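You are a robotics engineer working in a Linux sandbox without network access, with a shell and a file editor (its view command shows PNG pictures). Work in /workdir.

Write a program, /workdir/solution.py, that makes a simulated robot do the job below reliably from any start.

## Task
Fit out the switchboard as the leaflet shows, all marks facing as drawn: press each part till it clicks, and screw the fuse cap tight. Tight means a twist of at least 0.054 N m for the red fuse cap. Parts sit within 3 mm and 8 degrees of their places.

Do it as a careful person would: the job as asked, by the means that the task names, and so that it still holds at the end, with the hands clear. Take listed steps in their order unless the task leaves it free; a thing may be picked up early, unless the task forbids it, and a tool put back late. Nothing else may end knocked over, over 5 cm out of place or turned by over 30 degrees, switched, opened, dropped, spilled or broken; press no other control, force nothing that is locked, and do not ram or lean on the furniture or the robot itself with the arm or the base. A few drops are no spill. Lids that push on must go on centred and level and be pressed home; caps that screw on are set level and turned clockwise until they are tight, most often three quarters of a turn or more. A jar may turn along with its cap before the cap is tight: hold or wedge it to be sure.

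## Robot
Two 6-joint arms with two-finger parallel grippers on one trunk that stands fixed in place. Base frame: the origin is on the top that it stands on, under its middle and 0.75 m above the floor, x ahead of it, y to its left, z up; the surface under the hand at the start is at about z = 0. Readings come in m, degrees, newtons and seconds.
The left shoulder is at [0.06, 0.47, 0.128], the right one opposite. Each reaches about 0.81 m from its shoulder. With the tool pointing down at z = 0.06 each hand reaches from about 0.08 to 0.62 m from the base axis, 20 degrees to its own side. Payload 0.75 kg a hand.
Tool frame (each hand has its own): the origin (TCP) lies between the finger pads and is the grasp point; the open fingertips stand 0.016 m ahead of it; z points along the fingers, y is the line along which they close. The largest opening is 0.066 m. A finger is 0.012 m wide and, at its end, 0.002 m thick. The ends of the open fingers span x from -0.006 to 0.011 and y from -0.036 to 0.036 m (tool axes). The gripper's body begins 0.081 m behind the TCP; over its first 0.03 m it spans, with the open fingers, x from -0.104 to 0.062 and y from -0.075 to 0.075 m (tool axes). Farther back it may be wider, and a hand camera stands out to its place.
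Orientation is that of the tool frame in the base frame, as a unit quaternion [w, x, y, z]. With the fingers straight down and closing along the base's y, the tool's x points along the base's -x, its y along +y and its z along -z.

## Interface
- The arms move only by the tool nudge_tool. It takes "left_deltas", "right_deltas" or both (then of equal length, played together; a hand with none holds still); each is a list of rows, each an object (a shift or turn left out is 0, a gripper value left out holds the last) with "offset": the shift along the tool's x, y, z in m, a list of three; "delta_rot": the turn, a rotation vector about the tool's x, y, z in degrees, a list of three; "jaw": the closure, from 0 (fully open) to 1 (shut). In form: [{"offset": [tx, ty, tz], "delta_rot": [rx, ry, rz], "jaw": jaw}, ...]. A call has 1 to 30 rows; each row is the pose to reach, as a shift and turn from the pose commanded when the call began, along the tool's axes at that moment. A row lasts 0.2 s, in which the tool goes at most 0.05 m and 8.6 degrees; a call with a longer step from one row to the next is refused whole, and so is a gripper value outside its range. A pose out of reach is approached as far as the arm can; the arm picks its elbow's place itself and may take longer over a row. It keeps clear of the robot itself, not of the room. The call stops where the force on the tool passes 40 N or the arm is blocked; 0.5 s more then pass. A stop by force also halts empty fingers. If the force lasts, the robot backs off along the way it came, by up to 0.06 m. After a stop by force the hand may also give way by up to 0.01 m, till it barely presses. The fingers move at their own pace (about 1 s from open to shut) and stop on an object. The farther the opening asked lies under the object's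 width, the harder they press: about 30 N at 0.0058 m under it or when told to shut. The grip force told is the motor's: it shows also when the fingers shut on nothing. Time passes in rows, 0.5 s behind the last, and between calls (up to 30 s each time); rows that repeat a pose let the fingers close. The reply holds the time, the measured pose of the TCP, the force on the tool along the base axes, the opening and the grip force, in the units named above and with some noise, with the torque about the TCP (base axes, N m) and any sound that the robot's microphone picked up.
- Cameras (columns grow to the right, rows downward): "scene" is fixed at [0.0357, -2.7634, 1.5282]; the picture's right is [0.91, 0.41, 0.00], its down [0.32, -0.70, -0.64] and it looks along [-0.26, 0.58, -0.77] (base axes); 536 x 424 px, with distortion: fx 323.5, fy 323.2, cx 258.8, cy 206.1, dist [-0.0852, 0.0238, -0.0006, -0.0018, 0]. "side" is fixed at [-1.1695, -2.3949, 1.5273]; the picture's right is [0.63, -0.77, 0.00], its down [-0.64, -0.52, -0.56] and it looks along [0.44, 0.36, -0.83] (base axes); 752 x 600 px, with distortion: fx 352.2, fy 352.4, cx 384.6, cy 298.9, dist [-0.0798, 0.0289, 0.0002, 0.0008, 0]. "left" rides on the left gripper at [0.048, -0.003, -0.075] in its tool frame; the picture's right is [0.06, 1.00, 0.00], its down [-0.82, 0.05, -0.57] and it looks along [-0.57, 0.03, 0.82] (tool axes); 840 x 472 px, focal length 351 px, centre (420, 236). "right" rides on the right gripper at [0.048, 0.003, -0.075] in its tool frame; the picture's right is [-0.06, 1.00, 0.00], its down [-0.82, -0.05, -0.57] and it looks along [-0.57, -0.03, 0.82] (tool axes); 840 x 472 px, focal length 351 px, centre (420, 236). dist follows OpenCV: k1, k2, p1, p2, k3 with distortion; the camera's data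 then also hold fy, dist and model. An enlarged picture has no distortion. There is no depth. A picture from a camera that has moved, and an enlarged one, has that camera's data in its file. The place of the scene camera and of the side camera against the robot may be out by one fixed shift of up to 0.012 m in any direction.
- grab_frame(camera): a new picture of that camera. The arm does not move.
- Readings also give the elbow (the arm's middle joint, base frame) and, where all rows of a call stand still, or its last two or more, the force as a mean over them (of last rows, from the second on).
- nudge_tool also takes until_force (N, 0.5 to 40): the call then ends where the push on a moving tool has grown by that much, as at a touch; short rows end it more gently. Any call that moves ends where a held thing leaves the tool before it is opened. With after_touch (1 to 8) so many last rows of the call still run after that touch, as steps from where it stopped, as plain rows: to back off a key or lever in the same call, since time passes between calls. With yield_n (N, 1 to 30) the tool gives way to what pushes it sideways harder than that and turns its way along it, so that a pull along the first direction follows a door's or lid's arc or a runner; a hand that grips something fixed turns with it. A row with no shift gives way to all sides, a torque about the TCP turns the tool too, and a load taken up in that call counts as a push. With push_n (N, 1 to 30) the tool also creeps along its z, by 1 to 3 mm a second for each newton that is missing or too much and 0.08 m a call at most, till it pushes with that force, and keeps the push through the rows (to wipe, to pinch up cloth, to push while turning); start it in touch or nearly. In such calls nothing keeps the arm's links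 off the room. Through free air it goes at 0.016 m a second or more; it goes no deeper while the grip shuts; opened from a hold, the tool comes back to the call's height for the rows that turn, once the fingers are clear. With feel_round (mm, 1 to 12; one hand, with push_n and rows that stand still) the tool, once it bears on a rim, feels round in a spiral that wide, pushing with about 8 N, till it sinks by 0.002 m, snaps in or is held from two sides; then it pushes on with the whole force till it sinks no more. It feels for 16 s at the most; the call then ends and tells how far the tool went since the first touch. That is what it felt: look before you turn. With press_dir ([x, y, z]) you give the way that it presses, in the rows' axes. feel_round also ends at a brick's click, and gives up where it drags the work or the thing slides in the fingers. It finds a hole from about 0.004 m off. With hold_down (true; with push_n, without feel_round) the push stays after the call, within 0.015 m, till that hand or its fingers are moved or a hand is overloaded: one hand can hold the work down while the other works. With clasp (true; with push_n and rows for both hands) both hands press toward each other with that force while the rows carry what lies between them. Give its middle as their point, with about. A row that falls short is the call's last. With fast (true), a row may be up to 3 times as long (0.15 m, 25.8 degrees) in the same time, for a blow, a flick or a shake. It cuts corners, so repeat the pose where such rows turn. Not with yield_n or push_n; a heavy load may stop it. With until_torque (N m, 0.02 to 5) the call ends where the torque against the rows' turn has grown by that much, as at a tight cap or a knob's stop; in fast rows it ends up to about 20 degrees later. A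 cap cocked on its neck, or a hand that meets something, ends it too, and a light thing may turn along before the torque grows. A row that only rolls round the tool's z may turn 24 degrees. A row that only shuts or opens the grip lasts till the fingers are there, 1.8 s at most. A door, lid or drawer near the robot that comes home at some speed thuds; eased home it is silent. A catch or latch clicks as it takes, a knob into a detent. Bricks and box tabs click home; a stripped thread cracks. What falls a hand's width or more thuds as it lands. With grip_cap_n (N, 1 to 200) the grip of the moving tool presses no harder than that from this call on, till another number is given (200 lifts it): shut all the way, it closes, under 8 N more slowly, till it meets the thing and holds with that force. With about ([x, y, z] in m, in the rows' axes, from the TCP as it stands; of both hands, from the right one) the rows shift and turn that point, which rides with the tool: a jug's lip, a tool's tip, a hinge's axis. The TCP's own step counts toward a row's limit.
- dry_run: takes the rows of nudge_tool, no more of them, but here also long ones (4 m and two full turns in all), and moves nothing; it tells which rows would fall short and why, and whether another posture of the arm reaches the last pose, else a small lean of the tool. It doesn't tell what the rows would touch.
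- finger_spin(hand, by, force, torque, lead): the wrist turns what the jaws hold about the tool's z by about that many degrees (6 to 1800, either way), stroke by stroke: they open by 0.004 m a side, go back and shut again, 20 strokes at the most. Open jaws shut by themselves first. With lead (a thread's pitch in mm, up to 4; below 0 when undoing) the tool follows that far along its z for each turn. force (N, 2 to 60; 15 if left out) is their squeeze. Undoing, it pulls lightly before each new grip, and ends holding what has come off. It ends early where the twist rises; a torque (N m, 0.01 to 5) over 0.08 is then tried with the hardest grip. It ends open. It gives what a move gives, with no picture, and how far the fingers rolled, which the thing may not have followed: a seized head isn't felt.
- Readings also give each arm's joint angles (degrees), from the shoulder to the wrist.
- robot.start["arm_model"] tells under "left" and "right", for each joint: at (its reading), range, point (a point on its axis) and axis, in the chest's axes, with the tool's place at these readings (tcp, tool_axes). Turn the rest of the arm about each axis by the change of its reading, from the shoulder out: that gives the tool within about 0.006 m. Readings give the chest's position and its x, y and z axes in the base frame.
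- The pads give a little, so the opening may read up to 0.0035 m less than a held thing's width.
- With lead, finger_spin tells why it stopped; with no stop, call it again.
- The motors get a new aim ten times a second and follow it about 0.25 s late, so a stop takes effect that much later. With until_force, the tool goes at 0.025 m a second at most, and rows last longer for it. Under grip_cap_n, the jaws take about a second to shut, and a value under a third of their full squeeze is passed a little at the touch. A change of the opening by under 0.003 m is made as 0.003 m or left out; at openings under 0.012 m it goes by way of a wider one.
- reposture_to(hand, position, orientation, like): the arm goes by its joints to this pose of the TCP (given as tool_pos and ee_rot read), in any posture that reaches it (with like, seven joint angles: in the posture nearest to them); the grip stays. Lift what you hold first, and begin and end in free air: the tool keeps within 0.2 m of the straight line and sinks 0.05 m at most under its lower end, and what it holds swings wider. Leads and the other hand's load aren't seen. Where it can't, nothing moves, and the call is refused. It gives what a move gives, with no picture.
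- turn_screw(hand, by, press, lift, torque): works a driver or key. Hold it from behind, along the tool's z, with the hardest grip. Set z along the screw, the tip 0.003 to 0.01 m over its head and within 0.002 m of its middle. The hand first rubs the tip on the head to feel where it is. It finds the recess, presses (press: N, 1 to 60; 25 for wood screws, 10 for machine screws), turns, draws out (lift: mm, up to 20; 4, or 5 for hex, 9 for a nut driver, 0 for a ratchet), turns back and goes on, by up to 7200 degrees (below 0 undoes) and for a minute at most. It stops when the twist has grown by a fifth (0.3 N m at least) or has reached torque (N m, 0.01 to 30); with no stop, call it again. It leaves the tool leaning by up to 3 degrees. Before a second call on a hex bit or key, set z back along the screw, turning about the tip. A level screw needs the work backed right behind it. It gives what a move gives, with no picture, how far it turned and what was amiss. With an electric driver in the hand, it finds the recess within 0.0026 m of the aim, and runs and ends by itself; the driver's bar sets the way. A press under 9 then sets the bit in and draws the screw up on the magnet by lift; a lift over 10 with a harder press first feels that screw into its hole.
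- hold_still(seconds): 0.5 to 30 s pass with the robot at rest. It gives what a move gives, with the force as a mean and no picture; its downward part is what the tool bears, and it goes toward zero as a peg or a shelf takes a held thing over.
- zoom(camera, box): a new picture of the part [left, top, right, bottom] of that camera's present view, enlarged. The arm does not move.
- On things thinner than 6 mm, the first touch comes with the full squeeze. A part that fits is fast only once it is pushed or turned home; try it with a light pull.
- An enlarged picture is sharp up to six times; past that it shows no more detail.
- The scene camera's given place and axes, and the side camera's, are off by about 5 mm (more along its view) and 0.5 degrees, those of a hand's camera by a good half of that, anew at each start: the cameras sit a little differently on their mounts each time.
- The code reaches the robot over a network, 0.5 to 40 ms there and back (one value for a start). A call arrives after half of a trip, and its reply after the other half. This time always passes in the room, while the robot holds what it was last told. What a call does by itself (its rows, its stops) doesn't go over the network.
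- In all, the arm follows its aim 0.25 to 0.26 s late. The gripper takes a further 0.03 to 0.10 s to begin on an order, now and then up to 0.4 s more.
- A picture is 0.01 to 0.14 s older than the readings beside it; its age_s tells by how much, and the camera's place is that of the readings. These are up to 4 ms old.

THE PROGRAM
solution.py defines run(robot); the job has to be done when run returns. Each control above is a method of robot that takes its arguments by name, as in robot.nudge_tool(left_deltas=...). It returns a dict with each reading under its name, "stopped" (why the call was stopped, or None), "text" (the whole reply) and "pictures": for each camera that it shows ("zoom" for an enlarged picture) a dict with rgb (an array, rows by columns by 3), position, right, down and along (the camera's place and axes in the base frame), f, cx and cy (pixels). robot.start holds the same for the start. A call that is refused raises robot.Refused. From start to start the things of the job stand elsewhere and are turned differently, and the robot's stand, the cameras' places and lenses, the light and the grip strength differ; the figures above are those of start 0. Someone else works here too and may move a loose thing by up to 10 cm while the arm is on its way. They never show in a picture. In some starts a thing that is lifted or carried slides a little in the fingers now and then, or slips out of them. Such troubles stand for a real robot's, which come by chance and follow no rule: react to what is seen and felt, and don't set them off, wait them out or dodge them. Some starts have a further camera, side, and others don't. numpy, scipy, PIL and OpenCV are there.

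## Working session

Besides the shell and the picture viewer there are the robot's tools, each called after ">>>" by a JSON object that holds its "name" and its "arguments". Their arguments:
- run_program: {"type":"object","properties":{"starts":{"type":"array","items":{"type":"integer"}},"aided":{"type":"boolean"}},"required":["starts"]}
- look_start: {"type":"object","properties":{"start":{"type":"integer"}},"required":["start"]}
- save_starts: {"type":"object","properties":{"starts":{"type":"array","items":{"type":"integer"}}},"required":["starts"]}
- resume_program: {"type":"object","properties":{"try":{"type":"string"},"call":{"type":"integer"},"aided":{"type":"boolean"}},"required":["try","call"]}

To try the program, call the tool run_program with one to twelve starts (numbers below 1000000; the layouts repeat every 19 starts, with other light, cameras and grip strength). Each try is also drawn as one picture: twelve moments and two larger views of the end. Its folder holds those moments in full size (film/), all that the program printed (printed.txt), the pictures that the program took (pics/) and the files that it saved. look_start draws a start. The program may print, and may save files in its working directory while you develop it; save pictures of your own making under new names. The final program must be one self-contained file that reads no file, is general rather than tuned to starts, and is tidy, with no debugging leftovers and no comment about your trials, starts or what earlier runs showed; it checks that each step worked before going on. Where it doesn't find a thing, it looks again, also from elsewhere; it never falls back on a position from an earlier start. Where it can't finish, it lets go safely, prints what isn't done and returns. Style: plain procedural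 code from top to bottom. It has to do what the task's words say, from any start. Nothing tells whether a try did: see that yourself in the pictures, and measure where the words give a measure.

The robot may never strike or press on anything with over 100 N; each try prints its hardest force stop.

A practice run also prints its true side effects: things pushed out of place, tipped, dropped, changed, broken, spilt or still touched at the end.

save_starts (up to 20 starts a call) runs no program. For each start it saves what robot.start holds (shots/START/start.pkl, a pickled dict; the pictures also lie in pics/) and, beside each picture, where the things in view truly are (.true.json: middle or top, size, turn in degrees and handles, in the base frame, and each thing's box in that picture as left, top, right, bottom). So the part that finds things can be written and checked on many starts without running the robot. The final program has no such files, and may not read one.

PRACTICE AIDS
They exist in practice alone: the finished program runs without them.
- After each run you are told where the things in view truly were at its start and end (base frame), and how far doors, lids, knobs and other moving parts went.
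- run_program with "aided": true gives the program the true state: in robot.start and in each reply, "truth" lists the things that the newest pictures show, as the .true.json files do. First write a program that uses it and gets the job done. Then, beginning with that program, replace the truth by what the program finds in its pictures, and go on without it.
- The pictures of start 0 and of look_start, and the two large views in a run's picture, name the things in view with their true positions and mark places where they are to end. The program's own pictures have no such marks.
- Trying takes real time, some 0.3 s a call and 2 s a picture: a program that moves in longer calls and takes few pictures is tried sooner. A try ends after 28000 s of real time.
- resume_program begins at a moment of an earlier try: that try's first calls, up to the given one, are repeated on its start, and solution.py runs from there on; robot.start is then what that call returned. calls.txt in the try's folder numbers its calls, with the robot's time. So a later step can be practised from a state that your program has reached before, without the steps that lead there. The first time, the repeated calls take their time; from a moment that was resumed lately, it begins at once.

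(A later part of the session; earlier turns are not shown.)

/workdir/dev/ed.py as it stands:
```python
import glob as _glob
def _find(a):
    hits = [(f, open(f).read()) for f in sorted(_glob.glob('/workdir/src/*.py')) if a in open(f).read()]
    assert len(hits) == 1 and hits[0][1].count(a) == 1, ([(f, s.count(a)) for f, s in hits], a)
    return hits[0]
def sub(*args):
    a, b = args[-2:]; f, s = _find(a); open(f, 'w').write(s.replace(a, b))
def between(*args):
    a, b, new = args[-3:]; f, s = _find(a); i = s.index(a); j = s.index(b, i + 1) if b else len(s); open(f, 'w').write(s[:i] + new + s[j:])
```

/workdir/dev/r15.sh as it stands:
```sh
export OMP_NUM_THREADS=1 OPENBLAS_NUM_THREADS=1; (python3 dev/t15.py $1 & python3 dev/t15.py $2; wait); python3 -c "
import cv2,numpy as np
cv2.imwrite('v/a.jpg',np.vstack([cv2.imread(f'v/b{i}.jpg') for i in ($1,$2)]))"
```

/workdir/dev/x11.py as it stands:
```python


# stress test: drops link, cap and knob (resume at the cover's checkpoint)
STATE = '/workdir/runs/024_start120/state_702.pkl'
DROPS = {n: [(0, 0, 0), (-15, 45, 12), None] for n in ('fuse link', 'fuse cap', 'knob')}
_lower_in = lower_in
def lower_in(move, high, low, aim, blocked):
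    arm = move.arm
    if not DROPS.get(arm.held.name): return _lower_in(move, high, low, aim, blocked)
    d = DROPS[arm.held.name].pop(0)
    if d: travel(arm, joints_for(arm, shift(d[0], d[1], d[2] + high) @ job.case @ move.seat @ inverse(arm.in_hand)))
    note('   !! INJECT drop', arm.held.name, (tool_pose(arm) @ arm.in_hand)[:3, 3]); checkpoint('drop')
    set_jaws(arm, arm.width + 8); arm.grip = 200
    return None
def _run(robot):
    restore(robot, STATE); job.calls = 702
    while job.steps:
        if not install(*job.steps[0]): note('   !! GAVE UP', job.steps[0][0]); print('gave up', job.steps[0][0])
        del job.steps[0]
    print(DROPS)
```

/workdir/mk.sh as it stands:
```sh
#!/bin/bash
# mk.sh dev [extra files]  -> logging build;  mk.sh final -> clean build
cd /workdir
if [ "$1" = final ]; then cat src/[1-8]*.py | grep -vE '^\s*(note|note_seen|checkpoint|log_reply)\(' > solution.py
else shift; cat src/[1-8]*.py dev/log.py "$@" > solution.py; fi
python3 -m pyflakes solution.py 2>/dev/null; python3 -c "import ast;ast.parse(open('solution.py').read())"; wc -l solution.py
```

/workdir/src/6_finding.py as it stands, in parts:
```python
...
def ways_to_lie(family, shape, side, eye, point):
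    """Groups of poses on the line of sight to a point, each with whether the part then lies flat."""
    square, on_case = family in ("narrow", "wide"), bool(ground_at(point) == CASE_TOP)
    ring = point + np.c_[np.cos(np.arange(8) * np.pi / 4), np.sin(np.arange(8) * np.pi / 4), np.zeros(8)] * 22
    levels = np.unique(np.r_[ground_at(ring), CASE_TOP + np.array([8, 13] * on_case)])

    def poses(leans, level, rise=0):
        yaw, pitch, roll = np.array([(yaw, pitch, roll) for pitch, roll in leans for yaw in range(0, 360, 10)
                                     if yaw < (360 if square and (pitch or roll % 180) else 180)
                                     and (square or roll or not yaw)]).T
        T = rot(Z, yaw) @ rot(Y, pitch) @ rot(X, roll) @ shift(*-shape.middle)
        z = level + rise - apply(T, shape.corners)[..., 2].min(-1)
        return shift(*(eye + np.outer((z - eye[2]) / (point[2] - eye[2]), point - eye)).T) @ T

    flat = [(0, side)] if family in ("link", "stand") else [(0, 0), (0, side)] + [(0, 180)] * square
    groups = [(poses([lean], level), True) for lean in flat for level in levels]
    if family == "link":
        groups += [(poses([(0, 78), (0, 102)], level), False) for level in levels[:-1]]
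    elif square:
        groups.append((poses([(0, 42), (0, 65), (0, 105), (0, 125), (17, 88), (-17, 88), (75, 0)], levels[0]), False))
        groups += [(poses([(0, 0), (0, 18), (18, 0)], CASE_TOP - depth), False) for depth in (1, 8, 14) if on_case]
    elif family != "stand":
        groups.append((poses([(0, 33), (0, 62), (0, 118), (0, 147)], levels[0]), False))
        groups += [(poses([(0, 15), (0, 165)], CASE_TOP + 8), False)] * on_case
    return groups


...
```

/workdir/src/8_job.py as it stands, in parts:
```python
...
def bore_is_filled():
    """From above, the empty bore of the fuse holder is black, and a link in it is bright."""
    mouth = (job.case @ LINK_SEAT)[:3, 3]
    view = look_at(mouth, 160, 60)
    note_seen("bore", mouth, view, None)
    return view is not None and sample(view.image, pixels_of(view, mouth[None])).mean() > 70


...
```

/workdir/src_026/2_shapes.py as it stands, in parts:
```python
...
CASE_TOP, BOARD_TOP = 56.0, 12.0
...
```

View /workdir/v/a.jpg

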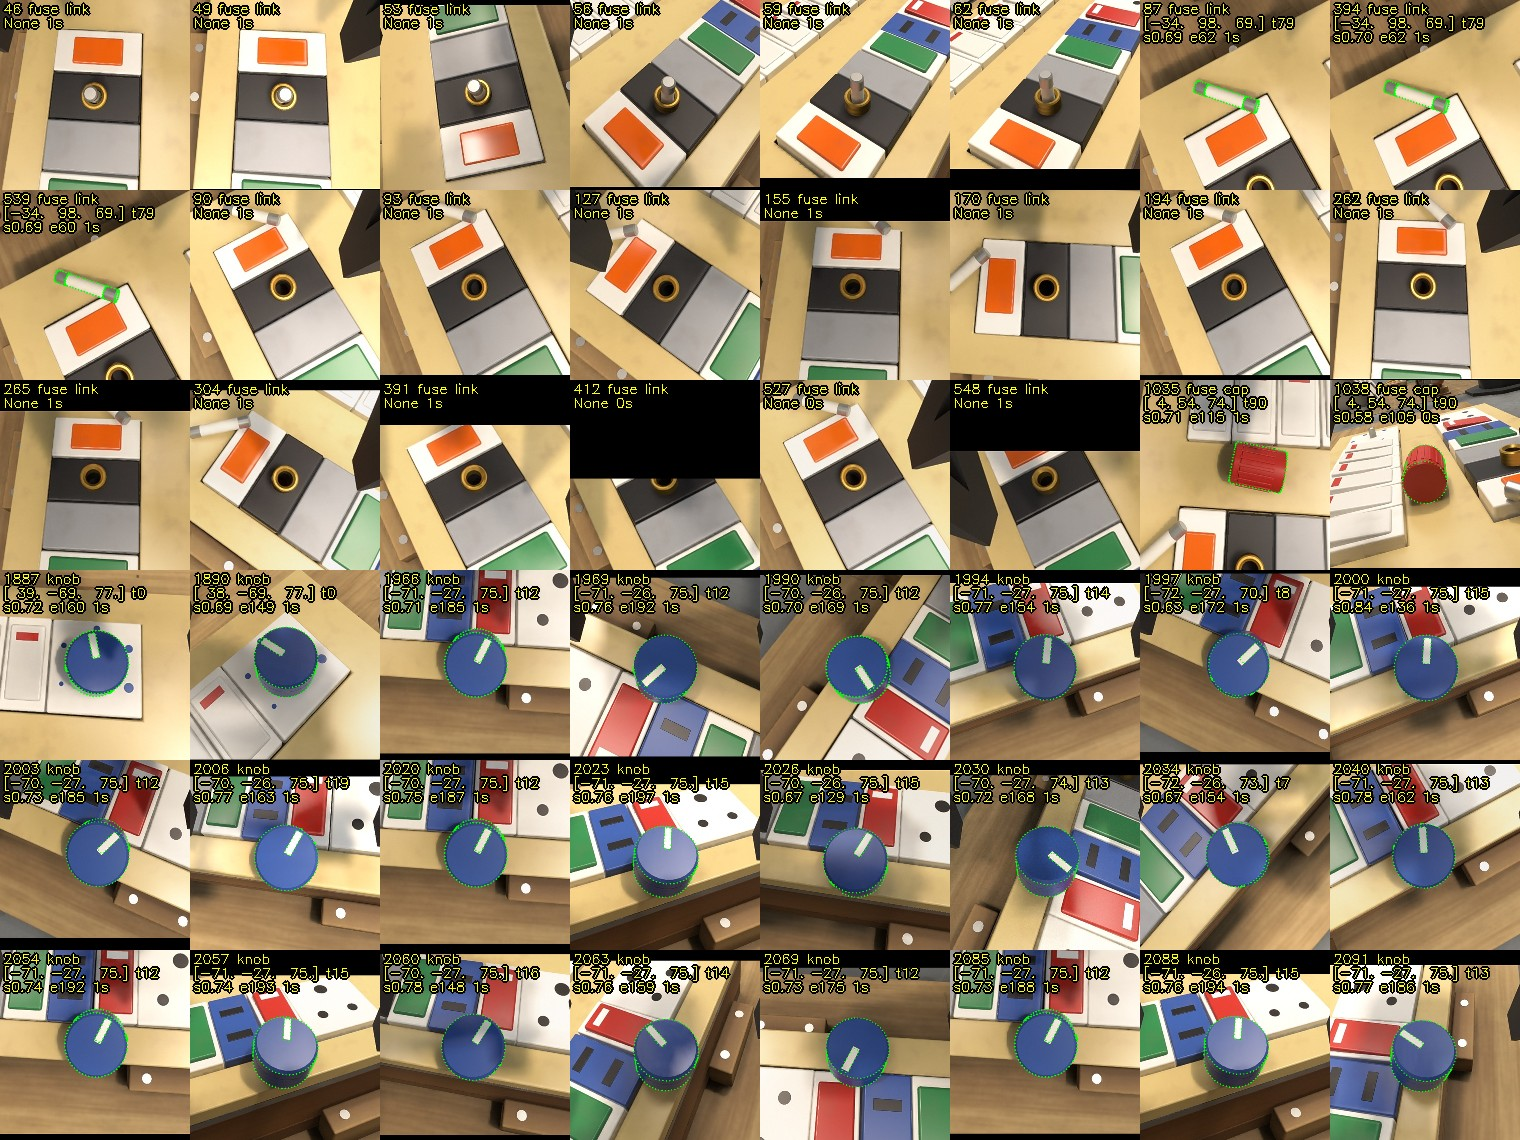

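```bash
cd /workdir && sed -i 's/mouth\[None\])).mean() > 70/mouth[None])).mean() > 60/' src/8_job.py && python3 dev/d1.py 3 && python3 - <<'EOF'
import cv2, numpy as np
a=cv2.imread('/workdir/v/d1_before.jpg'); b=cv2.imread('/workdir/v/a.jpg'); print(a.shape,b.shape)
ims=[]
for r in range(0,a.shape[0],190):
    for c in range(0,a.shape[1],190):
        p,q=a[r:r+190,c:c+190],b[r:r+190,c:c+190]
        d=np.abs(p.astype(int)-q)[48:].max(2); t=np.abs(p.astype(int)-q)[16:46,:75].max(2)
        if (d>80).sum()>40 or (t>120).sum()>25: ims+=[p,q]
print(len(ims)//2,'changed of',a.shape[0]*a.shape[1]//190**2)
while len(ims)%8: ims.append(ims[0]*0)
cv2.imwrite('/workdir/v/b.jpg',np.vstack([np.hstack(ims[i:i+8]) for i in range(0,len(ims),8)]))
EOF
```

```text
(760, 1520, 3) (760, 1520, 3)
3 changed of 32
```

View /workdir/v/b.jpg

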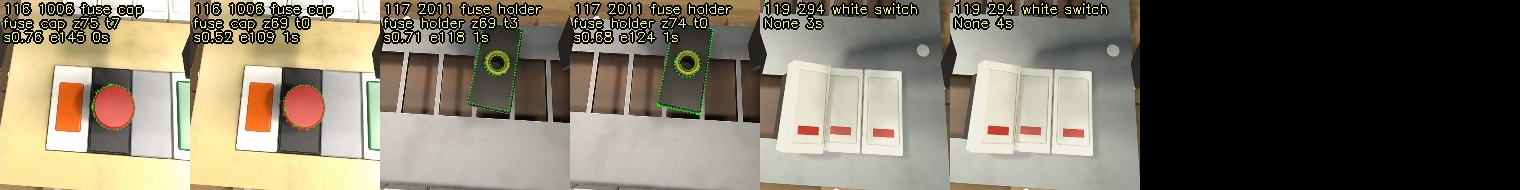

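```bash
cd /workdir && bash dev/r15.sh 0 1 2>&1 | tail -24
```

```text
1 172 170.0 2.09373625030814 [[98.91, 112.29, 186.55, 443.71], [0.45, 0.57, 0.61, 0.76], [0.0, 4.54, 16.89, 54.99]]
0 172 165.0 2.094842643296512 [[100.65, 108.7, 162.04, 412.47], [0.42, 0.51, 0.55, 0.65], [0.0, 2.7, 13.9, 57.05]]
```

```bash
cd /workdir && python3 - <<'EOF'
exec(open('dev/ed.py').read())
sub('''        groups += [(poses([(0, 15), (0, 165)], CASE_TOP + 8), False)] * on_case
''','''        groups += [(poses([(0, 0), (0, 15), (0, 165)], CASE_TOP + rise), False) for rise in (8, 16) if on_case]
''')
sub('''    def poses(leans, level, rise=0):''','''    def poses(leans, level):''')
sub('''z = level + rise - apply''','''z = level - apply''')
EOF
cp v/a.jpg v/d1_mid.jpg; python3 dev/d1.py 3; cp v/a.jpg v/b.jpg; python3 dev/d2.py >/dev/null; python3 - <<'EOF'
import cv2, numpy as np
a=cv2.imread('/workdir/v/a.jpg')[380:]; b=cv2.imread('/workdir/v/b.jpg')
cv2.imwrite('/workdir/v/b.jpg',np.vstack([b,a[:380]]))
EOF
```

```text
(no output)
```

View /workdir/v/b.jpg

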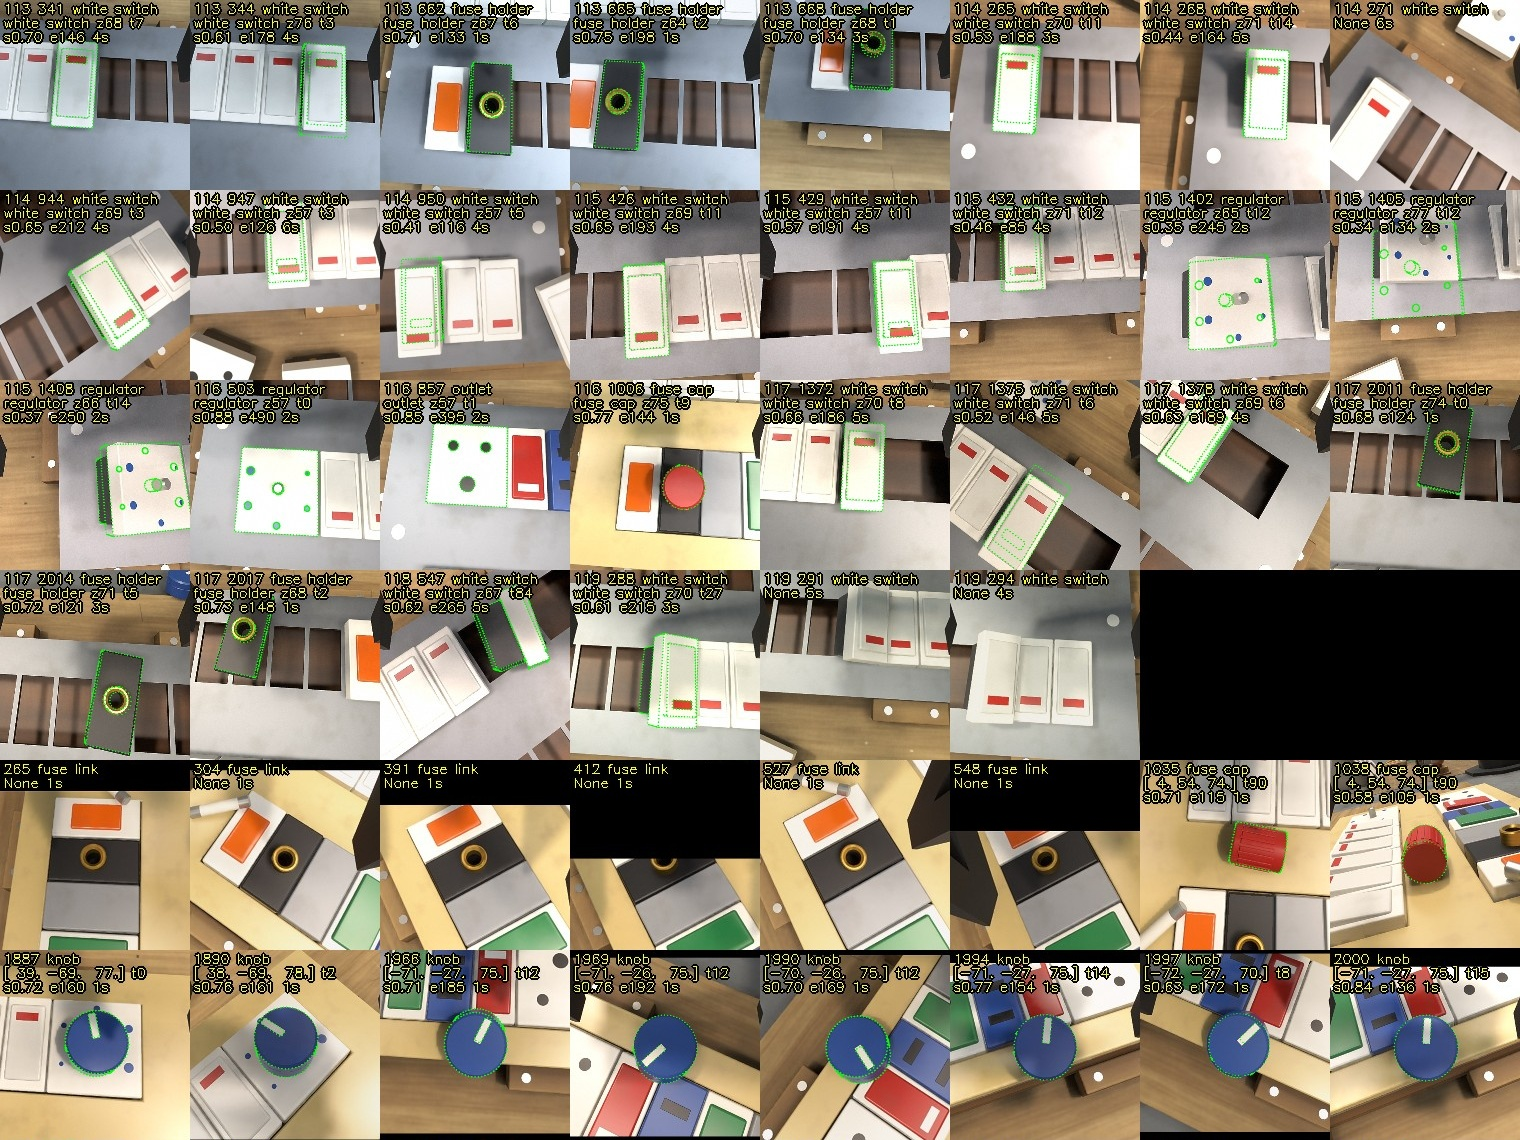

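```bash
cd /workdir && python3 - <<'EOF'
s=open('dev/x11.py').read()
s=s.replace("DROPS = {n: [(0, 0, 0), (-15, 45, 12), None] for n in ('fuse link', 'fuse cap', 'knob')}","DROPS = {'fuse link': [(-15, 45, 12), (-20, -230, -50), (0, 0, 0)], 'fuse cap': [(20, 20, 5), None], 'knob': [(-15, 45, 12), (-50, 30, 5)]}")
open('dev/x11.py','w').write(s)
EOF
./mk.sh dev dev/x11.py && python3 -c "import ast;ast.parse(open('/workdir/solution.py').read())"
```

```text
1946 solution.py
```

>>> {"name": "resume_program", "arguments": {"try": "024_start120", "call": 702}}

```text
start 120: the program ran to its end; ended at 4003 s after 1431 calls; force stops 6, the hardest at 68 N; side effects: none; picture: runs/028_start120/film.png
truly, at the start (base frame, m): ceramic fuse link middle [0.264, 0.285, 0.028], turned -90.0 degrees; white switch middle [0.183, -0.037, 0.017], turned -178.0 degrees; white switch middle [0.186, -0.121, 0.016], turned 167.0 degrees; white switch middle [0.502, -0.223, 0.023], turned 37.0 degrees; white switch middle [0.408, -0.125, 0.023], turned -82.0 degrees; white switch middle [0.473, -0.093, 0.023], turned 14.0 degrees; white switch middle [0.298, -0.134, 0.023], turned -80.0 degrees; fan regulator middle [0.467, 0.133, 0.032], turned -22.0 degrees; orange pilot lamp middle [0.509, -0.298, 0.023], turned -145.0 degrees; black fuse holder middle [0.343, -0.258, 0.023], turned 27.0 degrees; grey blank middle [0.275, -0.321, 0.023], turned -23.0 degrees; green bell push middle [0.27, -0.049, 0.023], turned -155.0 degrees; blue charging port middle [0.437, -0.314, 0.023], turned -15.0 degrees; red switch middle [0.335, -0.058, 0.023], turned 8.0 degrees; three-pin outlet middle [0.46, 0.029, 0.027], turned 55.0 degrees; gold cover frame middle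 [0.394, 0.395, 0.03], turned -90.0 degrees
truly, at the end (base frame, m): ceramic fuse link middle [0.207, 0.155, 0.015], turned -37.0 degrees; white switch middle [0.374, 0.188, 0.055], turned -90.0 degrees; white switch middle [0.374, 0.075, 0.055], turned -90.0 degrees; white switch middle [0.374, 0.098, 0.055], turned -90.0 degrees; white switch middle [0.374, 0.12, 0.056], turned -90.0 degrees; white switch middle [0.374, 0.166, 0.055], turned -90.0 degrees; white switch middle [0.374, 0.143, 0.056], turned -90.0 degrees; fan regulator middle [0.373, 0.041, 0.058], turned -90.0 degrees; orange pilot lamp middle [0.296, 0.188, 0.054], turned -90.0 degrees; black fuse holder middle [0.296, 0.166, 0.057], turned -92.0 degrees; grey blank middle [0.296, 0.143, 0.054], turned 90.0 degrees; green bell push middle [0.296, 0.12, 0.055], turned -90.0 degrees; blue charging port middle [0.296, 0.098, 0.054], turned -90.0 degrees; red switch middle [0.296, 0.075, 0.055], turned -90.0 degrees; three-pin outlet middle [0.295, 0.041, 0.053], turned -90.0 degrees; gold cover frame middle [0.334, 0.109, 0.06], turned -90.0 degrees
gave up knob
{'fuse link': [], 'fuse cap': [], 'knob': [(-50, 30, 5)]}
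```

```bash
cd /workdir && wc -l runs/028_start120/notes.txt && sed -n 12,110p runs/028_start120/notes.txt | grep -v "on case nothing" | cut -c1-170
```

```text
713 runs/028_start120/notes.txt
724 1408 checkpoint ==== fuse link rss 165
724 1408 plan fuse link left 6 20.00 True
726 1412 review fuse link [-70.2 175.3  28. ] t0 d0.5 0.61 e84 [] #26
726 1412 plan fuse link left 6 20.00 True
730 1419 at grasp [ 0.4 -0.6 -0.3] [0.7 0.1 0. ]
731 1420 gripped 5.00 33.20
733 1424    !! INJECT drop fuse link [-54.2 102.2 122.2]
733 1424 checkpoint drop rss 165
734 1425    !! dropped fuse link [-51.9  99.  143.9]
737 1429 bore nothing [-39.1  55.6  75. ] #38
737 1429 search near [-53.7 102.2 122.2]
745 1444 clue nothing [-64. 134.  20.] #47
747 1448 clue nothing [ 38. 138.  20.] #50
749 1453 clue nothing [ 74. 132.  20.] #53
753 1459 on case fuse link [-23.5  96.6  66.9] t90 d6.5 0.63 e57 [] #59
753 1459 plan fuse link left 6 13.00 True
756 1468 review fuse link [-24.1  95.5  67.1] t90 d1.2 0.68 e61 [] #63
760 1474 at grasp [2.4 0.9 4.9] [1.  0.8 7.9]
760 1474    !! grasp failed
762 1477 search near [-24.1  95.5  67.1]
770 1490 on case fuse link [-24.1  95.9  66.9] t90 d5.9 0.65 e53 [] #78
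770 1490 plan fuse link left 6 13.00 True
772 1494 review fuse link [-24.3  95.3  67.1] t90 d0.7 0.68 e61 [] #81
777 1502 at grasp [2.6 0.7 4.7] [ 4.6 -0.7 11.1]
777 1502    !! grasp failed
779 1505 search near [-24.3  95.3  67.1]
787 1517 on case fuse link [-23.8  96.   66.9] t88 d6.2 0.64 e53 [] #97
787 1517 plan fuse link left 6 13.00 True
789 1522 review fuse link [-24.   95.2  67. ] t90 d0.8 0.69 e62 [] #100
793 1528 at grasp [3.3 0.6 5.1] [ 5.  -1.3  8.6]
793 1528    !! grasp failed
795 1531 search near [-24.   95.2  67. ]
803 1545 clue nothing [-52. 132.  20.] #115
805 1550 on case fuse link [-24.2  95.9  66.9] t90 d5.8 0.63 e56 [] #118
805 1550 plan fuse link left 6 13.00 True
807 1554 review fuse link [-23.4  94.9  66.9] t90 d1.3 0.68 e61 [] #121
811 1561 at grasp [3.4 0.8 5.1] [ 5.3 -1.8 10. ]
811 1561    !! grasp failed
813 1564 search near [-23.4  94.9  66.9]
821 1576 on case fuse link [-24.1  96.   67.3] t87 d5.9 0.64 e57 [] #136
821 1576 plan fuse link left 6 20.00 True
823 1580 review fuse link [-24.4  95.6  67. ] t90 d0.5 0.68 e62 [] #139
831 1591 at grasp [1.8 0.6 3. ] [ 2.9 -0.8  8.5]
832 1592 gripped 5.00 33.10
833 1594    !! INJECT drop fuse link [-24.7  96.1 111. ]
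833 1594 checkpoint drop rss 170
834 1595    !! dropped fuse link [ -9.2  95.7 125.7]
837 1600 bore nothing [-39.1  55.6  75. ] #154
837 1600 search near [-24.7  96.2 111.1]
845 1613 clue nothing [-42. 136.  20.] #163
847 1617 on case fuse link [-24.2 104.9  66.9] t90 d10.6 0.64 e53 [] #166
847 1617 plan fuse link left 6 20.00 True
849 1622 review fuse link [-24.9 104.4  66.8] t90 d0.8 0.65 e54 [] #169
858 1634 at grasp [1.7 2.  0.6] [-1.4  4.9  4. ]
859 1635 gripped 5.20 32.50
861 1641    !! INJECT drop fuse link [-39.3  55.9 110.2]
861 1641 checkpoint drop rss 170
862 1642    !! dropped fuse link [-38.3  64.1 126.2]
865 1647 bore nothing [-39.1  55.6  75. ] #186
865 1647 search near [-38.9  56.  110. ]
873 1660 on case fuse link [-26.8  47.3  72.1] t90 d17.0 0.38 e20 [] #195
875 1662 on case fuse link [-26.1  40.9  71.9] t90 d6.4 0.68 e72 [] #198
875 1662 plan fuse link left 6 20.00 True
878 1673 review fuse link [-26.   41.3  71.8] t90 d0.4 0.65 e54 [] #202
880 1677 at grasp [4.9 8.9 3.8] [-5.3 18.1 12.1]
880 1677    !! grasp failed
882 1680 search near [-26.   41.3  71.8]
890 1694 on case fuse link [-25.2  40.9  71.1] t92 d10.1 0.73 e76 [] #215
890 1694 plan fuse link left 6 20.00 True
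892 1699 review fuse link [-25.6  40.8  71.9] t90 d0.4 0.64 e52 [] #218
892 1699 plan fuse link right 6 20.00 True
903 1722 at grasp [1.2 0.1 3.1] [0.9 0.8 3. ]
904 1723 gripped 5.10 33.40
907 1731 in hand [ 4.1  0.2 -0.  -0.4 14.5 -0.4] 0.64 4.19 #234
909 1733 in hand [0.2 0.1 0.2 0.7 8.9 1.5] 0.89 5.06 #237
910 1733 case [ 0.1 -0.5  0.3 -0.1 -0.   0.1] 0.57 #239
912 1740 in hand [0. 0. 0. 0. 0. 0.] 0.78 0.00 #242
913 1742 set down [-0.7 -0.3  1.4] [-2.5 -3.4 -0.7] 5.00
915 1744 plan fuse link right 6 20.00 True
917 1750 review fuse link [-25.6  44.9  71.9] t90 d4.8 0.61 e62 [] #248
917 1750 plan fuse link left 6 13.00 True
920 1760 review fuse link [-26.1  44.   72.1] t91 d1.1 0.71 e73 [] #252
929 1773 at grasp [ 2.1 -0.2  1.1] [3.8 0.  4.7]
930 1774 gripped 5.20 33.10
933 1780 in hand [ 2.3  0.1  0.7 -0.2 11.6 -0.4] 0.87 2.61 #266
934 1780 case [-0.1 -1.  -0.2  0.  -0.   0.1] 0.62 #268
936 1784 hover [-0.  -0.1 -1. ] [ 0.7 -2.2 -0.5] [-47.3  22.2  84.6 -10.3  90.9 -34.1]
937 1786 down [-3.4  0.2 14.4] [-2.4  2.8 17.7]
938 1788    !! nudge_tool stopped in row 5 (left hand): it sank and bears again, or is held from two sides; the commanded pose is now th ['the left tool went since the fi
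938 1788    !! felt [-1.4  0.6  8.4] [-3.5  3.3 -0.9]
942 1792 in hand [ 1.3  0.1  0.1 -0.2  0.6  0.1] 0.90 1.73 #277
943 1792 case [ 0.1 -0.9 -0.3  0.  -0.   0.1] 0.59 #279
944 1794 hover [-0.3  0.4 -0.3] [ 1.3 -0.3  0.3] [-47.3  21.7  85.  -10.1  90.2 -34.3]
945 1797 down [-1.   0.3  6.6] [ 0.1 -0.5  9.1]
946 1804    !! nudge_tool stopped in row 5 (left hand): it sank and bears again, or is held from two sides; the commanded pose is now th ['the left tool went since the fi
946 1804    !! felt [-5.1  0.3  0.9] [-3.9  4.5 -1. ]
948 1808 pushed [-4.6 -1.7 -1.8] [ 0.1 -0.4  6.3]
951 1811 checkpoint ==== fuse cap rss 173
```

View /workdir/runs/028_start120/film.png

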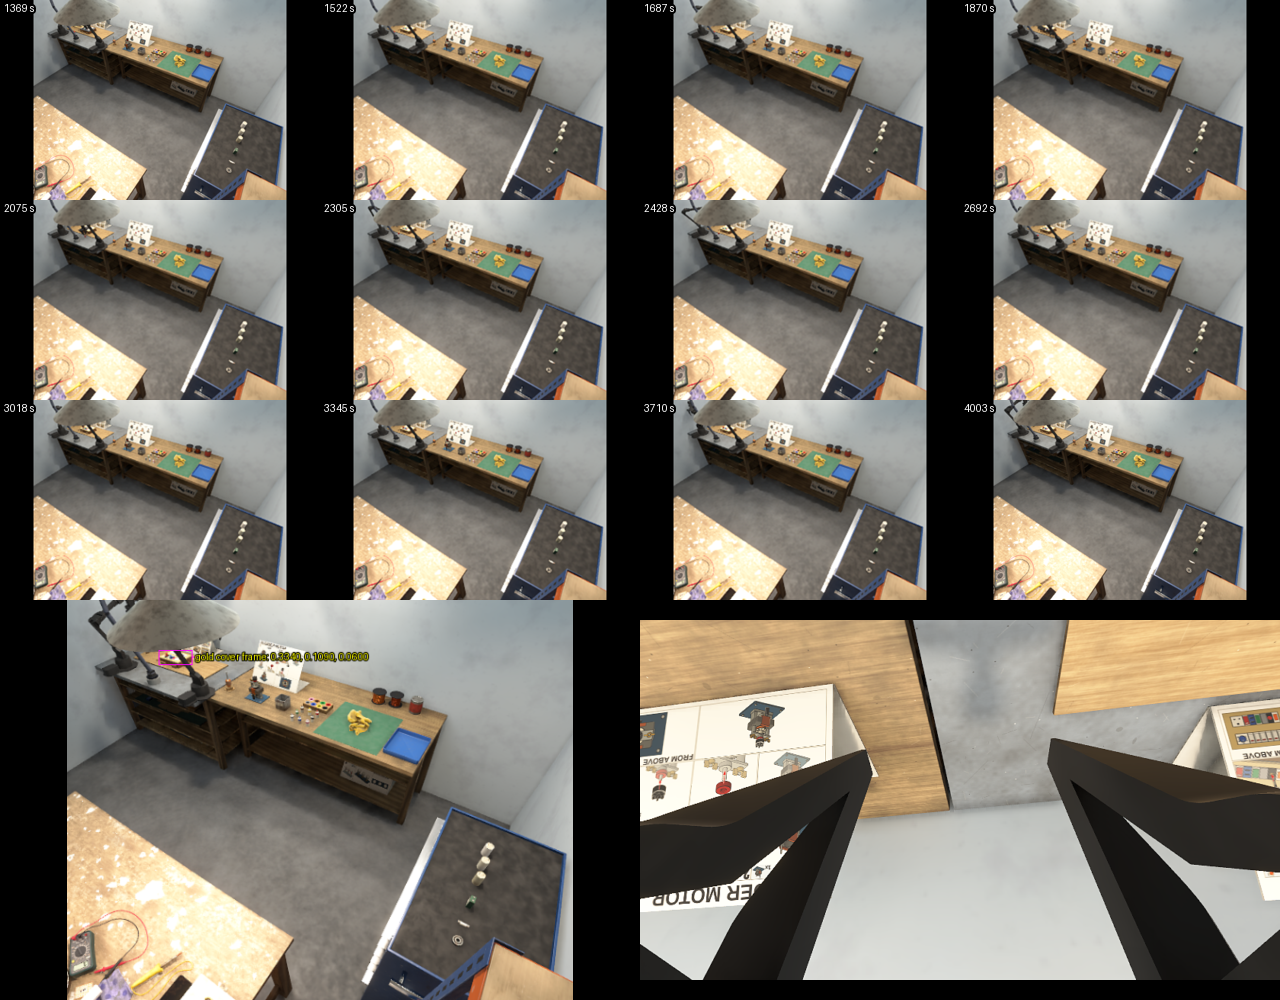

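```bash
cd /workdir && sed -n 110,713p runs/028_start120/notes.txt | grep -v "on case nothing\|clue nothing" | cut -c1-190 | head -150
```

```text
951 1811 checkpoint ==== fuse cap rss 173
951 1811 plan fuse cap left 20 34.00 False
953 1821 review fuse cap [-143.7  202.7   13.6] t117 d1.7 0.48 e59 [] #290
953 1821 plan fuse cap left 20 34.00 False
955 1830 review fuse cap [-142.5  202.5    9.7] t90 d1.2 0.56 e71 [] #293
955 1830 plan fuse cap left 20 34.00 False
957 1837 review fuse cap [-144.   202.8   13.7] t121 d1.5 0.46 e69 [] #296
957 1837 plan fuse cap left 20 34.00 False
959 1846 review fuse cap [-144.7  202.    12.5] t127 d1.1 0.52 e87 [] #299
959 1846 plan fuse cap left 20 34.00 False
962 1859 at grasp [-0.3  0.2 -0.5] [ 0.3 -1.2 -1.4]
963 1860 gripped 18.50 32.90
966 1868 in hand [-1.3 -0.4 -1.5  0.2  4.7  0. ] 0.54 2.40 #307
967 1870 set down [ 0.8 -2.3 10.7] [-1.1  1.   3.5] 18.50
969 1873 plan fuse cap right 20 34.00 False
972 1884 review fuse cap [ -53.7 -284.4   28.3] t151 d10.7 0.57 e89 [] #314
972 1884 plan fuse cap right 20 34.00 False
974 1892 review fuse cap [ -51.1 -285.4   21.5] t90 d2.8 0.61 e106 [] #317
974 1892 plan fuse cap right 20 34.00 False
976 1900 review fuse cap [ -51.6 -285.3   21.5] t90 d0.6 0.54 e129 [] #320
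980 1906 at grasp [ 0.3 -0.3 -1.1] [-0.5 -1.   0. ]
981 1907 gripped 17.90 32.60
984 1915 in hand [ 0.1  0.3 -1.6 -0.1  0.9 -0.3] 0.87 1.50 #329
985 1917 set down [ 0.5 -0.   0.4] [ 0.8 -0.3  2.7] 17.90
987 1920 plan fuse cap left 20 34.00 True
990 1931 review fuse cap [-171.4 -114.2   12.3] t0 d2.1 0.64 e135 [] #336
990 1931 plan fuse cap left 20 34.00 True
996 1942 at grasp [-0.3 -0.1  1.2] [0.6 2.9 0.2]
997 1944 gripped 17.80 33.10
999 1948    !! INJECT drop fuse cap [-19.5  75.6 112.6]
999 1948 checkpoint drop rss 173
1000 1949    !! dropped fuse cap [-17.1  73.  138.8]
1001 1951 search near [-18.9  76.1 124.7]
1017 1976 on case fuse cap [ 2.6 93.2 77.1] t170 d3.8 0.84 e118 [] #368
1017 1976 plan fuse cap left 20 34.00 False
1019 1986 review fuse cap [ 1.1 92.2 76.1] t180 d1.9 0.69 e62 [] #371
1019 1986 plan fuse cap left 20 34.00 False
1021 1997 review fuse cap [ 2.  90.7 75.8] t180 d1.8 0.71 e70 [] #374
1024 2002 at grasp [ 0.7  0.4 -1.3] [ 1.6  0.3 -2. ]
1025 2003 gripped 18.40 32.90
1028 2010 in hand [-0.5 -0.1  0.4 -0.1 -0.6 -0.5] 0.91 1.22 #382
1029 2012 set down [-0.8  0.3  1.6] [-1.5  3.6  0.6] 18.40
1031 2015 plan fuse cap right 20 34.00 False
1034 2027 review fuse cap [ -63.7 -278.7   21.8] t90 d2.3 0.56 e128 [] #389
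1034 2027 plan fuse cap right 20 34.00 False
1040 2040 at grasp [-0.2 -0.2 -0.7] [ 0.5  0.2 -1. ]
1041 2041 gripped 18.40 33.00
1044 2049 in hand [ 0.1  0.3 -1.4  0.  -0.  -0.5] 0.84 1.36 #400
1048 2054 set down [ 0.8 -0.4  0.4] [-1.1 -1.2  0.3] 18.40
1050 2057 plan fuse cap left 20 34.00 True
1053 2069 review fuse cap [-170.6 -113.8   12.5] t0 d2.2 0.69 e141 [] #410
1053 2069 plan fuse cap left 20 34.00 True
1055 2073 review fuse cap [-170.6 -113.8   12.4] t0 d0.0 0.61 e133 [] #413
1057 2077 at grasp [0.7 0.1 1.2] [ 0.1  0.1 -0.3]
1058 2078 gripped 17.90 33.10
1059 2080    !! INJECT drop fuse cap [-169.9 -114.3   42.3]
1059 2080 checkpoint drop rss 175
1060 2080    !! dropped fuse cap [-169.8 -116.5   68.5]
1061 2082 search near [-170.1 -112.8   54.5]
1069 2096 found fuse cap [-190.2 -117.1    9.5] t90 d1.1 0.60 e121 [] #428
1069 2096 plan fuse cap left 20 34.00 False
1071 2106 review fuse cap [-190.  -117.7    9.7] t90 d0.6 0.61 e141 [] #431
1071 2106 plan fuse cap right 20 34.00 False
1074 2119 review fuse cap [-189.5 -117.5    9.7] t90 d0.5 0.61 e135 [] #435
1077 2124 at grasp [ 0.1 -0.8 -0.6] [-1.3 -2.7 -0.1]
1078 2125 gripped 18.50 32.70
1081 2130 in hand [-1.3  0.4  2.1 -0.1  4.  -0.4] 0.85 3.57 #443
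1083 2132 in hand [-1.3  0.4  2.1 -0.   4.  -0.4] 0.85 3.53 #446
1087 2137 set down [ 0.9  0.  -0.1] [1.4 1.4 2.5] 18.50
1089 2140 plan fuse cap left 20 34.00 False
1092 2151 review fuse cap [ -65.7 -281.5   22. ] t90 d2.2 0.57 e128 [] #456
1097 2158 at grasp [-0.5 -0.3  0.4] [-0.4  3.6  0. ]
1098 2159 gripped 18.50 33.20
1101 2166 in hand [ 1.8  0.8  1.4 -0.2  9.  -1.7] 0.74 3.13 #466
1103 2168 in hand [ 0.9 -0.1 -2.1  0.2  1.9 -0.2] 0.81 2.49 #469
1104 2170 set down [0.9 0.2 0.6] [ 0.7 -3.   2.9] 18.50
1106 2173 plan fuse cap left 20 34.00 True
1108 2177 review fuse cap [-168.6   96.6   12.8] t0 d1.5 0.66 e148 [] #475
1110 2181 at grasp [-0.2 -0.7 -0.7] [ 0.2 -0.8 -1.1]
1111 2182 gripped 18.10 32.80
1114 2187 in hand [-0.3 -0.   0.3  0.  -1.3 -0.3] 0.82 0.53 #482
1115 2187 case [-0.2 -0.9 -0.2 -0.  -0.1  0.1] 0.49 #484
1121 2194 hover [0.  0.3 0.1] [ 1.1 -0.9  0.4] [-54.4   8.7 100.3   1.6  69.5   2.2]
1122 2197 down [ 3.7 -2.8  7.3] [ 1.7 -1.6  5.9]
1123 2213    !! nudge_tool None ['the left tool went since the first touch: [0.001, -0.0006, -0.0039]']
1123 2213    !! felt [ 4.8 -3.4  3.2] [ 1.2 -1.  12. ]
1127 2218 in hand [-0.4 -0.  -0.1  0.   0.2 -0.4] 0.88 0.83 #497
1128 2218 case [ 0.1 -1.2 -0.3 -0.  -0.1  0.1] 0.52 #499
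1131 2222 hover [ 0.4  0.  -0.7] [ 0.8 -1.5  0.1] [-54.3   8.6 100.5   1.6  69.    2.8]
1132 2225 down [ 0.6 -0.5  2.6] [ 0.1 -0.9  5.8]
1133 2242    !! nudge_tool None ['the left tool went since the first touch: [0.0005, 0.0, -0.0003]']
1133 2242    !! felt [ 1.1 -0.4  2.2] [-7.8  7.  12.1]
1135 2245 pushed [ 1.  -0.6  2.5] [-1.6  1.4  7.7]
1137 2254 turned 144.11  [0. 3. 5.] [-0.7 -0.1  0.5] 17.80 97.98
1150 2284 turned 143.83  [8. 4. 1.] [ 1.8 -2.2 -0.5] 0.00 96.29
1151 2289    !! dropped fuse cap [-38.1  52.4 132.2]
1152 2291 search near [-39.8  55.2 119.7]
1230 2382    !! searching bench for fuse cap
1274 2472    !! travel fell short [-6.3  1.1 -2.7  1.2  0.2  5.3]
1279 2481    !! travel fell short [-6.5 -0.2 -2.9  0.1  3.3 -1.3]
1299 2521 found fuse cap [-157.7   68.5   12.2] t180 d3.6 0.60 e84 [] #715
1299 2521 plan fuse cap left 20 34.00 False
1301 2532 review fuse cap [-157.8   68.3   12.2] t180 d0.2 0.70 e98 [] #718
1301 2532 plan fuse cap left 20 34.00 False
1304 2545 at grasp [-0.3  0.6 -0.5] [-0.4  0.  -1.2]
1305 2546 gripped 18.10 32.60
1308 2553 in hand [ 0.1 -0.2  0.5 -0.3 -1.3 -0.5] 0.86 0.87 #726
1310 2556 set down [-0.5  0.6  1.6] [-0.8  5.1  0.9] 18.10
1312 2559 plan fuse cap right 20 34.00 False
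1315 2572 review fuse cap [ -62.6 -277.5   21.8] t90 d3.5 0.59 e132 [] #734
1315 2572 plan fuse cap right 20 34.00 False
1317 2576 review fuse cap [ -62.9 -277.8   21.9] t90 d0.4 0.59 e133 [] #737
1319 2580 at grasp [ 0.3 -0.6  0.3] [-1.6 -0.2 -0.3]
1320 2581 gripped 18.40 33.00
1323 2590 in hand [ 0.3  0.3 -1.3 -0.2  0.5 -0.5] 0.86 1.52 #744
1324 2592 set down [0.5 0.4 0.9] [0.6 0.7 0.6] 18.30
1326 2595 plan fuse cap left 20 34.00 True
1329 2606 review fuse cap [-171.5 -112.8   12.3] t0 d2.7 0.63 e131 [] #751
1329 2606 plan fuse cap left 20 34.00 True
1332 2614 at grasp [ 0.2 -0.2  0.8] [-0.9  0.7  0.3]
1333 2615 gripped 18.40 32.80
1336 2620 in hand [-0.4 -0.  -0.  -0.3 -1.2  0.1] 0.88 0.66 #759
1337 2620 case [-0.3 -1.3 -0.2 -0.  -0.   0.1] 0.49 #761
1339 2623 hover [-0.5 -0.  -0.3] [-1.6  0.9 -0.9] [-54.3   8.4 100.6   1.2  69.    2.4]
1340 2626 down [ 0.1 -0.1  2.9] [-1.1  0.9  5.1]
1341 2643    !! nudge_tool None ['the left tool went since the first touch: [0.0004, -0.0005, -0.0004]']
1341 2643    !! felt [ 0.6 -0.7  2.4] [-4.   7.2 12.6]
1343 2646 pushed [ 1.  -0.9  2.6] [-0.5  1.6  8. ]
1345 2654 turned 144.12  [1. 7. 5.] [ 1.1 -0.1 -0.5] 18.40 99.83
1353 2678 turned 144.64  [ 5. -1.  2.] [ 1.7 -2.5 -0.2] 0.00 98.12
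1354 2683    !! dropped fuse cap [-39.2  51.1 133.8]
1355 2685 search near [-41.   54.1 120.2]
1431 2769    !! searching bench for fuse cap
1476 2858 found fuse cap [-204.8   28.     9.5] t90 d6.1 0.47 e102 [] #936
1481 2876 plan fuse cap left 20 34.00 False
1483 2886 review fuse cap [-204.6   27.5    9.5] t90 d0.5 0.64 e151 [] #946
1483 2886 plan fuse cap left 20 34.00 False
1485 2893 review fuse cap [-204.9   27.6    9.8] t90 d0.3 0.63 e149 [] #949
1487 2897 at grasp [ 0.2  0.5 -0.5] [-1.1 -0.4 -0.7]
1488 2898 gripped 18.40 32.50
1491 2904 in hand [-0.7  0.2  1.7 -0.   3.8 -0.7] 0.85 2.16 #956
1492 2906 set down [0.7 0.8 0.1] [ 0.9  0.8 -0.6] 18.40
1494 2909 plan fuse cap left 20 34.00 False
1496 2918 review fuse cap [-171.1   96.9    9.6] t90 d2.2 0.59 e138 [] #962
1496 2918 plan fuse cap left 20 34.00 False
1500 2930 at grasp [-0.6  0.3 -0.2] [ 0.3  0.9 -0.9]
1501 2931 gripped 18.40 32.80
1504 2939 in hand [ 0.1 -0.3 -0.4  0.3  1.1  0.7] 0.79 1.04 #971
1505 2941 set down [-0.4  0.4  0.7] [ 0.   2.4 -0.2] 18.40
1507 2944 plan fuse cap left 20 34.00 True
```

```bash
cd /workdir && awk '$1>=1507' runs/028_start120/notes.txt | grep -v "on case nothing\|clue nothing\|review fuse cap\|plan fuse cap\|in hand\|gripped\|set down" | cut -c1-200 | head -120; python3 dev/show.py 028 63 139 202 266 277 279 484 761
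```

```text
1513 2956 at grasp [-0.6  0.1 -0.1] [-0.6  0.3 -0.6]
1518 2961 case [ 0.1 -1.5 -0.2 -0.1 -0.  -0. ] 0.46 #988
1525 2970 hover [-0.4 -0.1  0.4] [-1.3  2.2  0. ] [-54.2   8.5 100.5   1.1  69.3   2.5]
1526 2972 down [-0.1 -0.3  3.2] [-0.3  0.4  7.4]
1527 2989    !! nudge_tool None ['the left tool went since the first touch: [0.0005, -0.0002, -0.0003]']
1527 2989    !! felt [ 0.7 -0.6  2.6] [-6.2  6.6 13.2]
1532 2994 case [ 0.3 -1.1 -0.3 -0.1 -0.1  0. ] 0.48 #1004
1535 2998 hover [-0.1  0.2 -0.5] [ 0.4 -0.3 -0.1] [-54.1   8.5 100.6   1.2  69.2   2.7]
1536 3001 down [ 0.4 -0.6  2.9] [-1.6  1.1  6.6]
1537 3018    !! nudge_tool None ['the left tool went since the first touch: [0.0003, -0.0001, -0.0003]']
1537 3018    !! felt [ 0.9 -0.7  2.4] [-8.6  8.9 12.7]
1539 3021 pushed [ 0.8 -0.9  2.7] [-0.3  0.7  6.2]
1541 3029 turned 143.79  [-1.  1.  1.] [-0.5 -0.3  0. ] 17.80 99.43
1549 3054 turned 143.43  [-1. -7.  4.] [-0.4 -0.1 -0.8] 0.00 97.88
1550 3059    !! dropped fuse cap [-38.3  52.7 132.5]
1551 3061 search near [-39.8  55.  119.3]
1559 3074 found fuse link [-127.2   44.5   14.9] t90 d4.7 0.65 e89 [] #1032
1571 3094 on case fuse cap [ 0.9 81.1 78.6] t179 d17.2 0.75 e89 [] #1050
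1580 3129 at grasp [0.8 0.4 0.1] [ 0.9 -0.7 -0.3]
1595 3163 at grasp [ 0.2 -0.3  0.1] [-1. -1.  1.]
1610 3198 at grasp [ 0.5  0.7 -0.4] [-0.5  1.8 -1. ]
1615 3204 case [ 0.  -1.5 -0.2 -0.1 -0.1 -0. ] 0.52 #1102
1616 3206 hover [-0.1  0.4 -0.4] [-1.   1.9 -0.5] [-54.3   8.7 100.4   1.5  69.3   2.3]
1617 3208 down [0.6 0.2 0.5] [ 1.5 -1.2  4.2]
1618 3210 pushed [0.6 0.1 0.5] [ 0.8 -1.2  7.1]
1620 3218 turned 144.63  [ -4. -12.   5.] [-0.1  0.1 -3. ] 18.40 95.58
1627 3245 turned 144.21  [11.  5.  3.] [ 1.3 -2.3 -0.1] 18.40 94.60
1637 3276    !! nudge_tool stopped in row 13 (left hand): the torque grew by the amount asked; the commanded pose is now the measured one []
1637 3276 turned 137.17 stopped in row 13 (l [-15.  -5. -16.] [-0.9  0.8 -0.1] 18.40 94.55
1639 3278 twist 156.50 [-13.   1.  14.] [-0.4  0.5 -0.2] 18.00
1641 3281 checkpoint ==== knob rss 383
1641 3281 plan knob left 28 42.00 False
1644 3292 review knob [-100.4  381.4   19.4] t0 d1.2 0.66 e187 [] #1132
1646 3296 at grasp [-0.8  0.2  0. ] [-0.6 -0.5 -0.3]
1653 3308 plan knob left 28 42.00 True
1655 3313 review knob [-199.6   82.     8. ] t0 d1.0 0.67 e227 [] #1145
1657 3317 at grasp [-0.2 -0.4 -0.8] [-0.7 -0.3 -1. ]
1660 3325    !! INJECT drop knob [ 23.5 -23.2 112.6]
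1660 3325 checkpoint drop rss 383
1661 3326    !! dropped knob [ 27.7 -24.4 131.8]
1662 3328 search near [ 24.2 -24.4 120.6]
1738 3419    !! searching bench for knob
1842 3557    !! searching bench for knob
1898 3674    !! travel fell short [ 7.8 -0.7 -0.9 -5.9 -5.3  5.8]
1901 3677    !! travel fell short [ 4.2 -1.7 -2.8 -2.7  1.   2.3]
1906 3688    !! nudge_tool stopped in row 30 (left hand): the force on the tool passed its limit at 40 N (the readings are from after the []
1906 3688    !! travel fell short [-64.   -6.6  -0.1  -4.7   4.1   1. ]
1907 3689    !! reposture_to None []
1908 3690    !! nudge_tool None []
1909 3692    !! nudge_tool stopped in row 4 (left hand): the force on the tool passed its limit at 51 N (the readings are from after the  []
1909 3692    !! travel fell short [-60.2  -9.5  -3.2  -6.1  10.8   5.7]
1910 3692    !! reposture_to None []
1911 3694    !! nudge_tool None []
1912 3695    !! nudge_tool stopped in row 4 (left hand): the force on the tool passed its limit at 40 N (the readings are from after the  []
1912 3695    !! travel fell short [-58.3 -11.9  -6.9  -6.7  16.6   8.2]
1913 3696    !! reposture_to None []
1914 3698    !! nudge_tool None []
1916 3700    !! nudge_tool stopped in row 3 (left hand): the force on the tool passed its limit at 46 N (the readings are from after the  []
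1916 3700    !! travel fell short [-52.8 -19.3  -5.3  -5.5  21.1  13.4]
1917 3701    !! reposture_to None []
1918 3702    !! nudge_tool None []
1919 3704    !! nudge_tool stopped in row 3 (left hand): the force on the tool passed its limit at 68 N (the readings are from after the  []
1919 3704    !! travel fell short [-51.4 -20.3  -9.8  -6.5  26.2  15.2]
1920 3704    !! reposture_to None []
1921 3706    !! nudge_tool None []
1922 3707    !! nudge_tool stopped in row 3 (left hand): the force on the tool passed its limit at 62 N (the readings are from after the  []
1922 3707    !! travel fell short [-50.6 -20.9 -14.7  -6.9  30.4  16.9]
1923 3708    !! reposture_to None []
1924 3710    !! nudge_tool None []
1926 3714    !! nudge_tool None []
1928 3718    !! nudge_tool None []
1930 3722    !! nudge_tool None []
1932 3727    !! nudge_tool None []
1933 3727 found fuse link [-123.1   49.3   15.1] t90 d5.9 0.50 e54 [] #1505
1934 3732    !! nudge_tool None []
1936 3737    !! nudge_tool None []
1938 3738    !! nudge_tool None []
1940 3740    !! nudge_tool None []
1942 3743    !! nudge_tool None []
1944 3745    !! nudge_tool None []
1946 3747    !! nudge_tool None []
1948 3749    !! nudge_tool None []
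1950 3752    !! nudge_tool None []
1952 3754    !! nudge_tool None []
1954 3757    !! nudge_tool None []
1956 3759    !! nudge_tool None []
1958 3761    !! nudge_tool None []
1960 3763    !! nudge_tool None []
1962 3765    !! nudge_tool None []
1964 3768    !! nudge_tool None []
1966 3770    !! nudge_tool None []
1968 3772    !! nudge_tool None []
1970 3775    !! nudge_tool None []
1972 3778    !! nudge_tool None []
1974 3780    !! nudge_tool None []
1976 3783    !! nudge_tool None []
1978 3785    !! nudge_tool None []
1980 3787    !! nudge_tool None []
1982 3790    !! nudge_tool None []
1984 3792    !! nudge_tool None []
1986 3794    !! nudge_tool None []
1988 3796    !! nudge_tool None []
1990 3798    !! nudge_tool None []
1992 3800    !! nudge_tool None []
1994 3802    !! nudge_tool None []
1996 3804    !! nudge_tool None []
1998 3806    !! nudge_tool None []
2000 3808    !! nudge_tool None []
2002 3810    !! nudge_tool None []
2004 3812    !! nudge_tool None []
2005 3812    !! searching bench for knob
2006 3815    !! nudge_tool None []
2007 3818    !! nudge_tool None []
2009 3820    !! nudge_tool None []
2011 3822    !! nudge_tool None []
2013 3825    !! nudge_tool None []
2015 3827    !! nudge_tool None []
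2017 3829    !! nudge_tool None []
2019 3831    !! nudge_tool None []
2021 3833    !! nudge_tool None []
```

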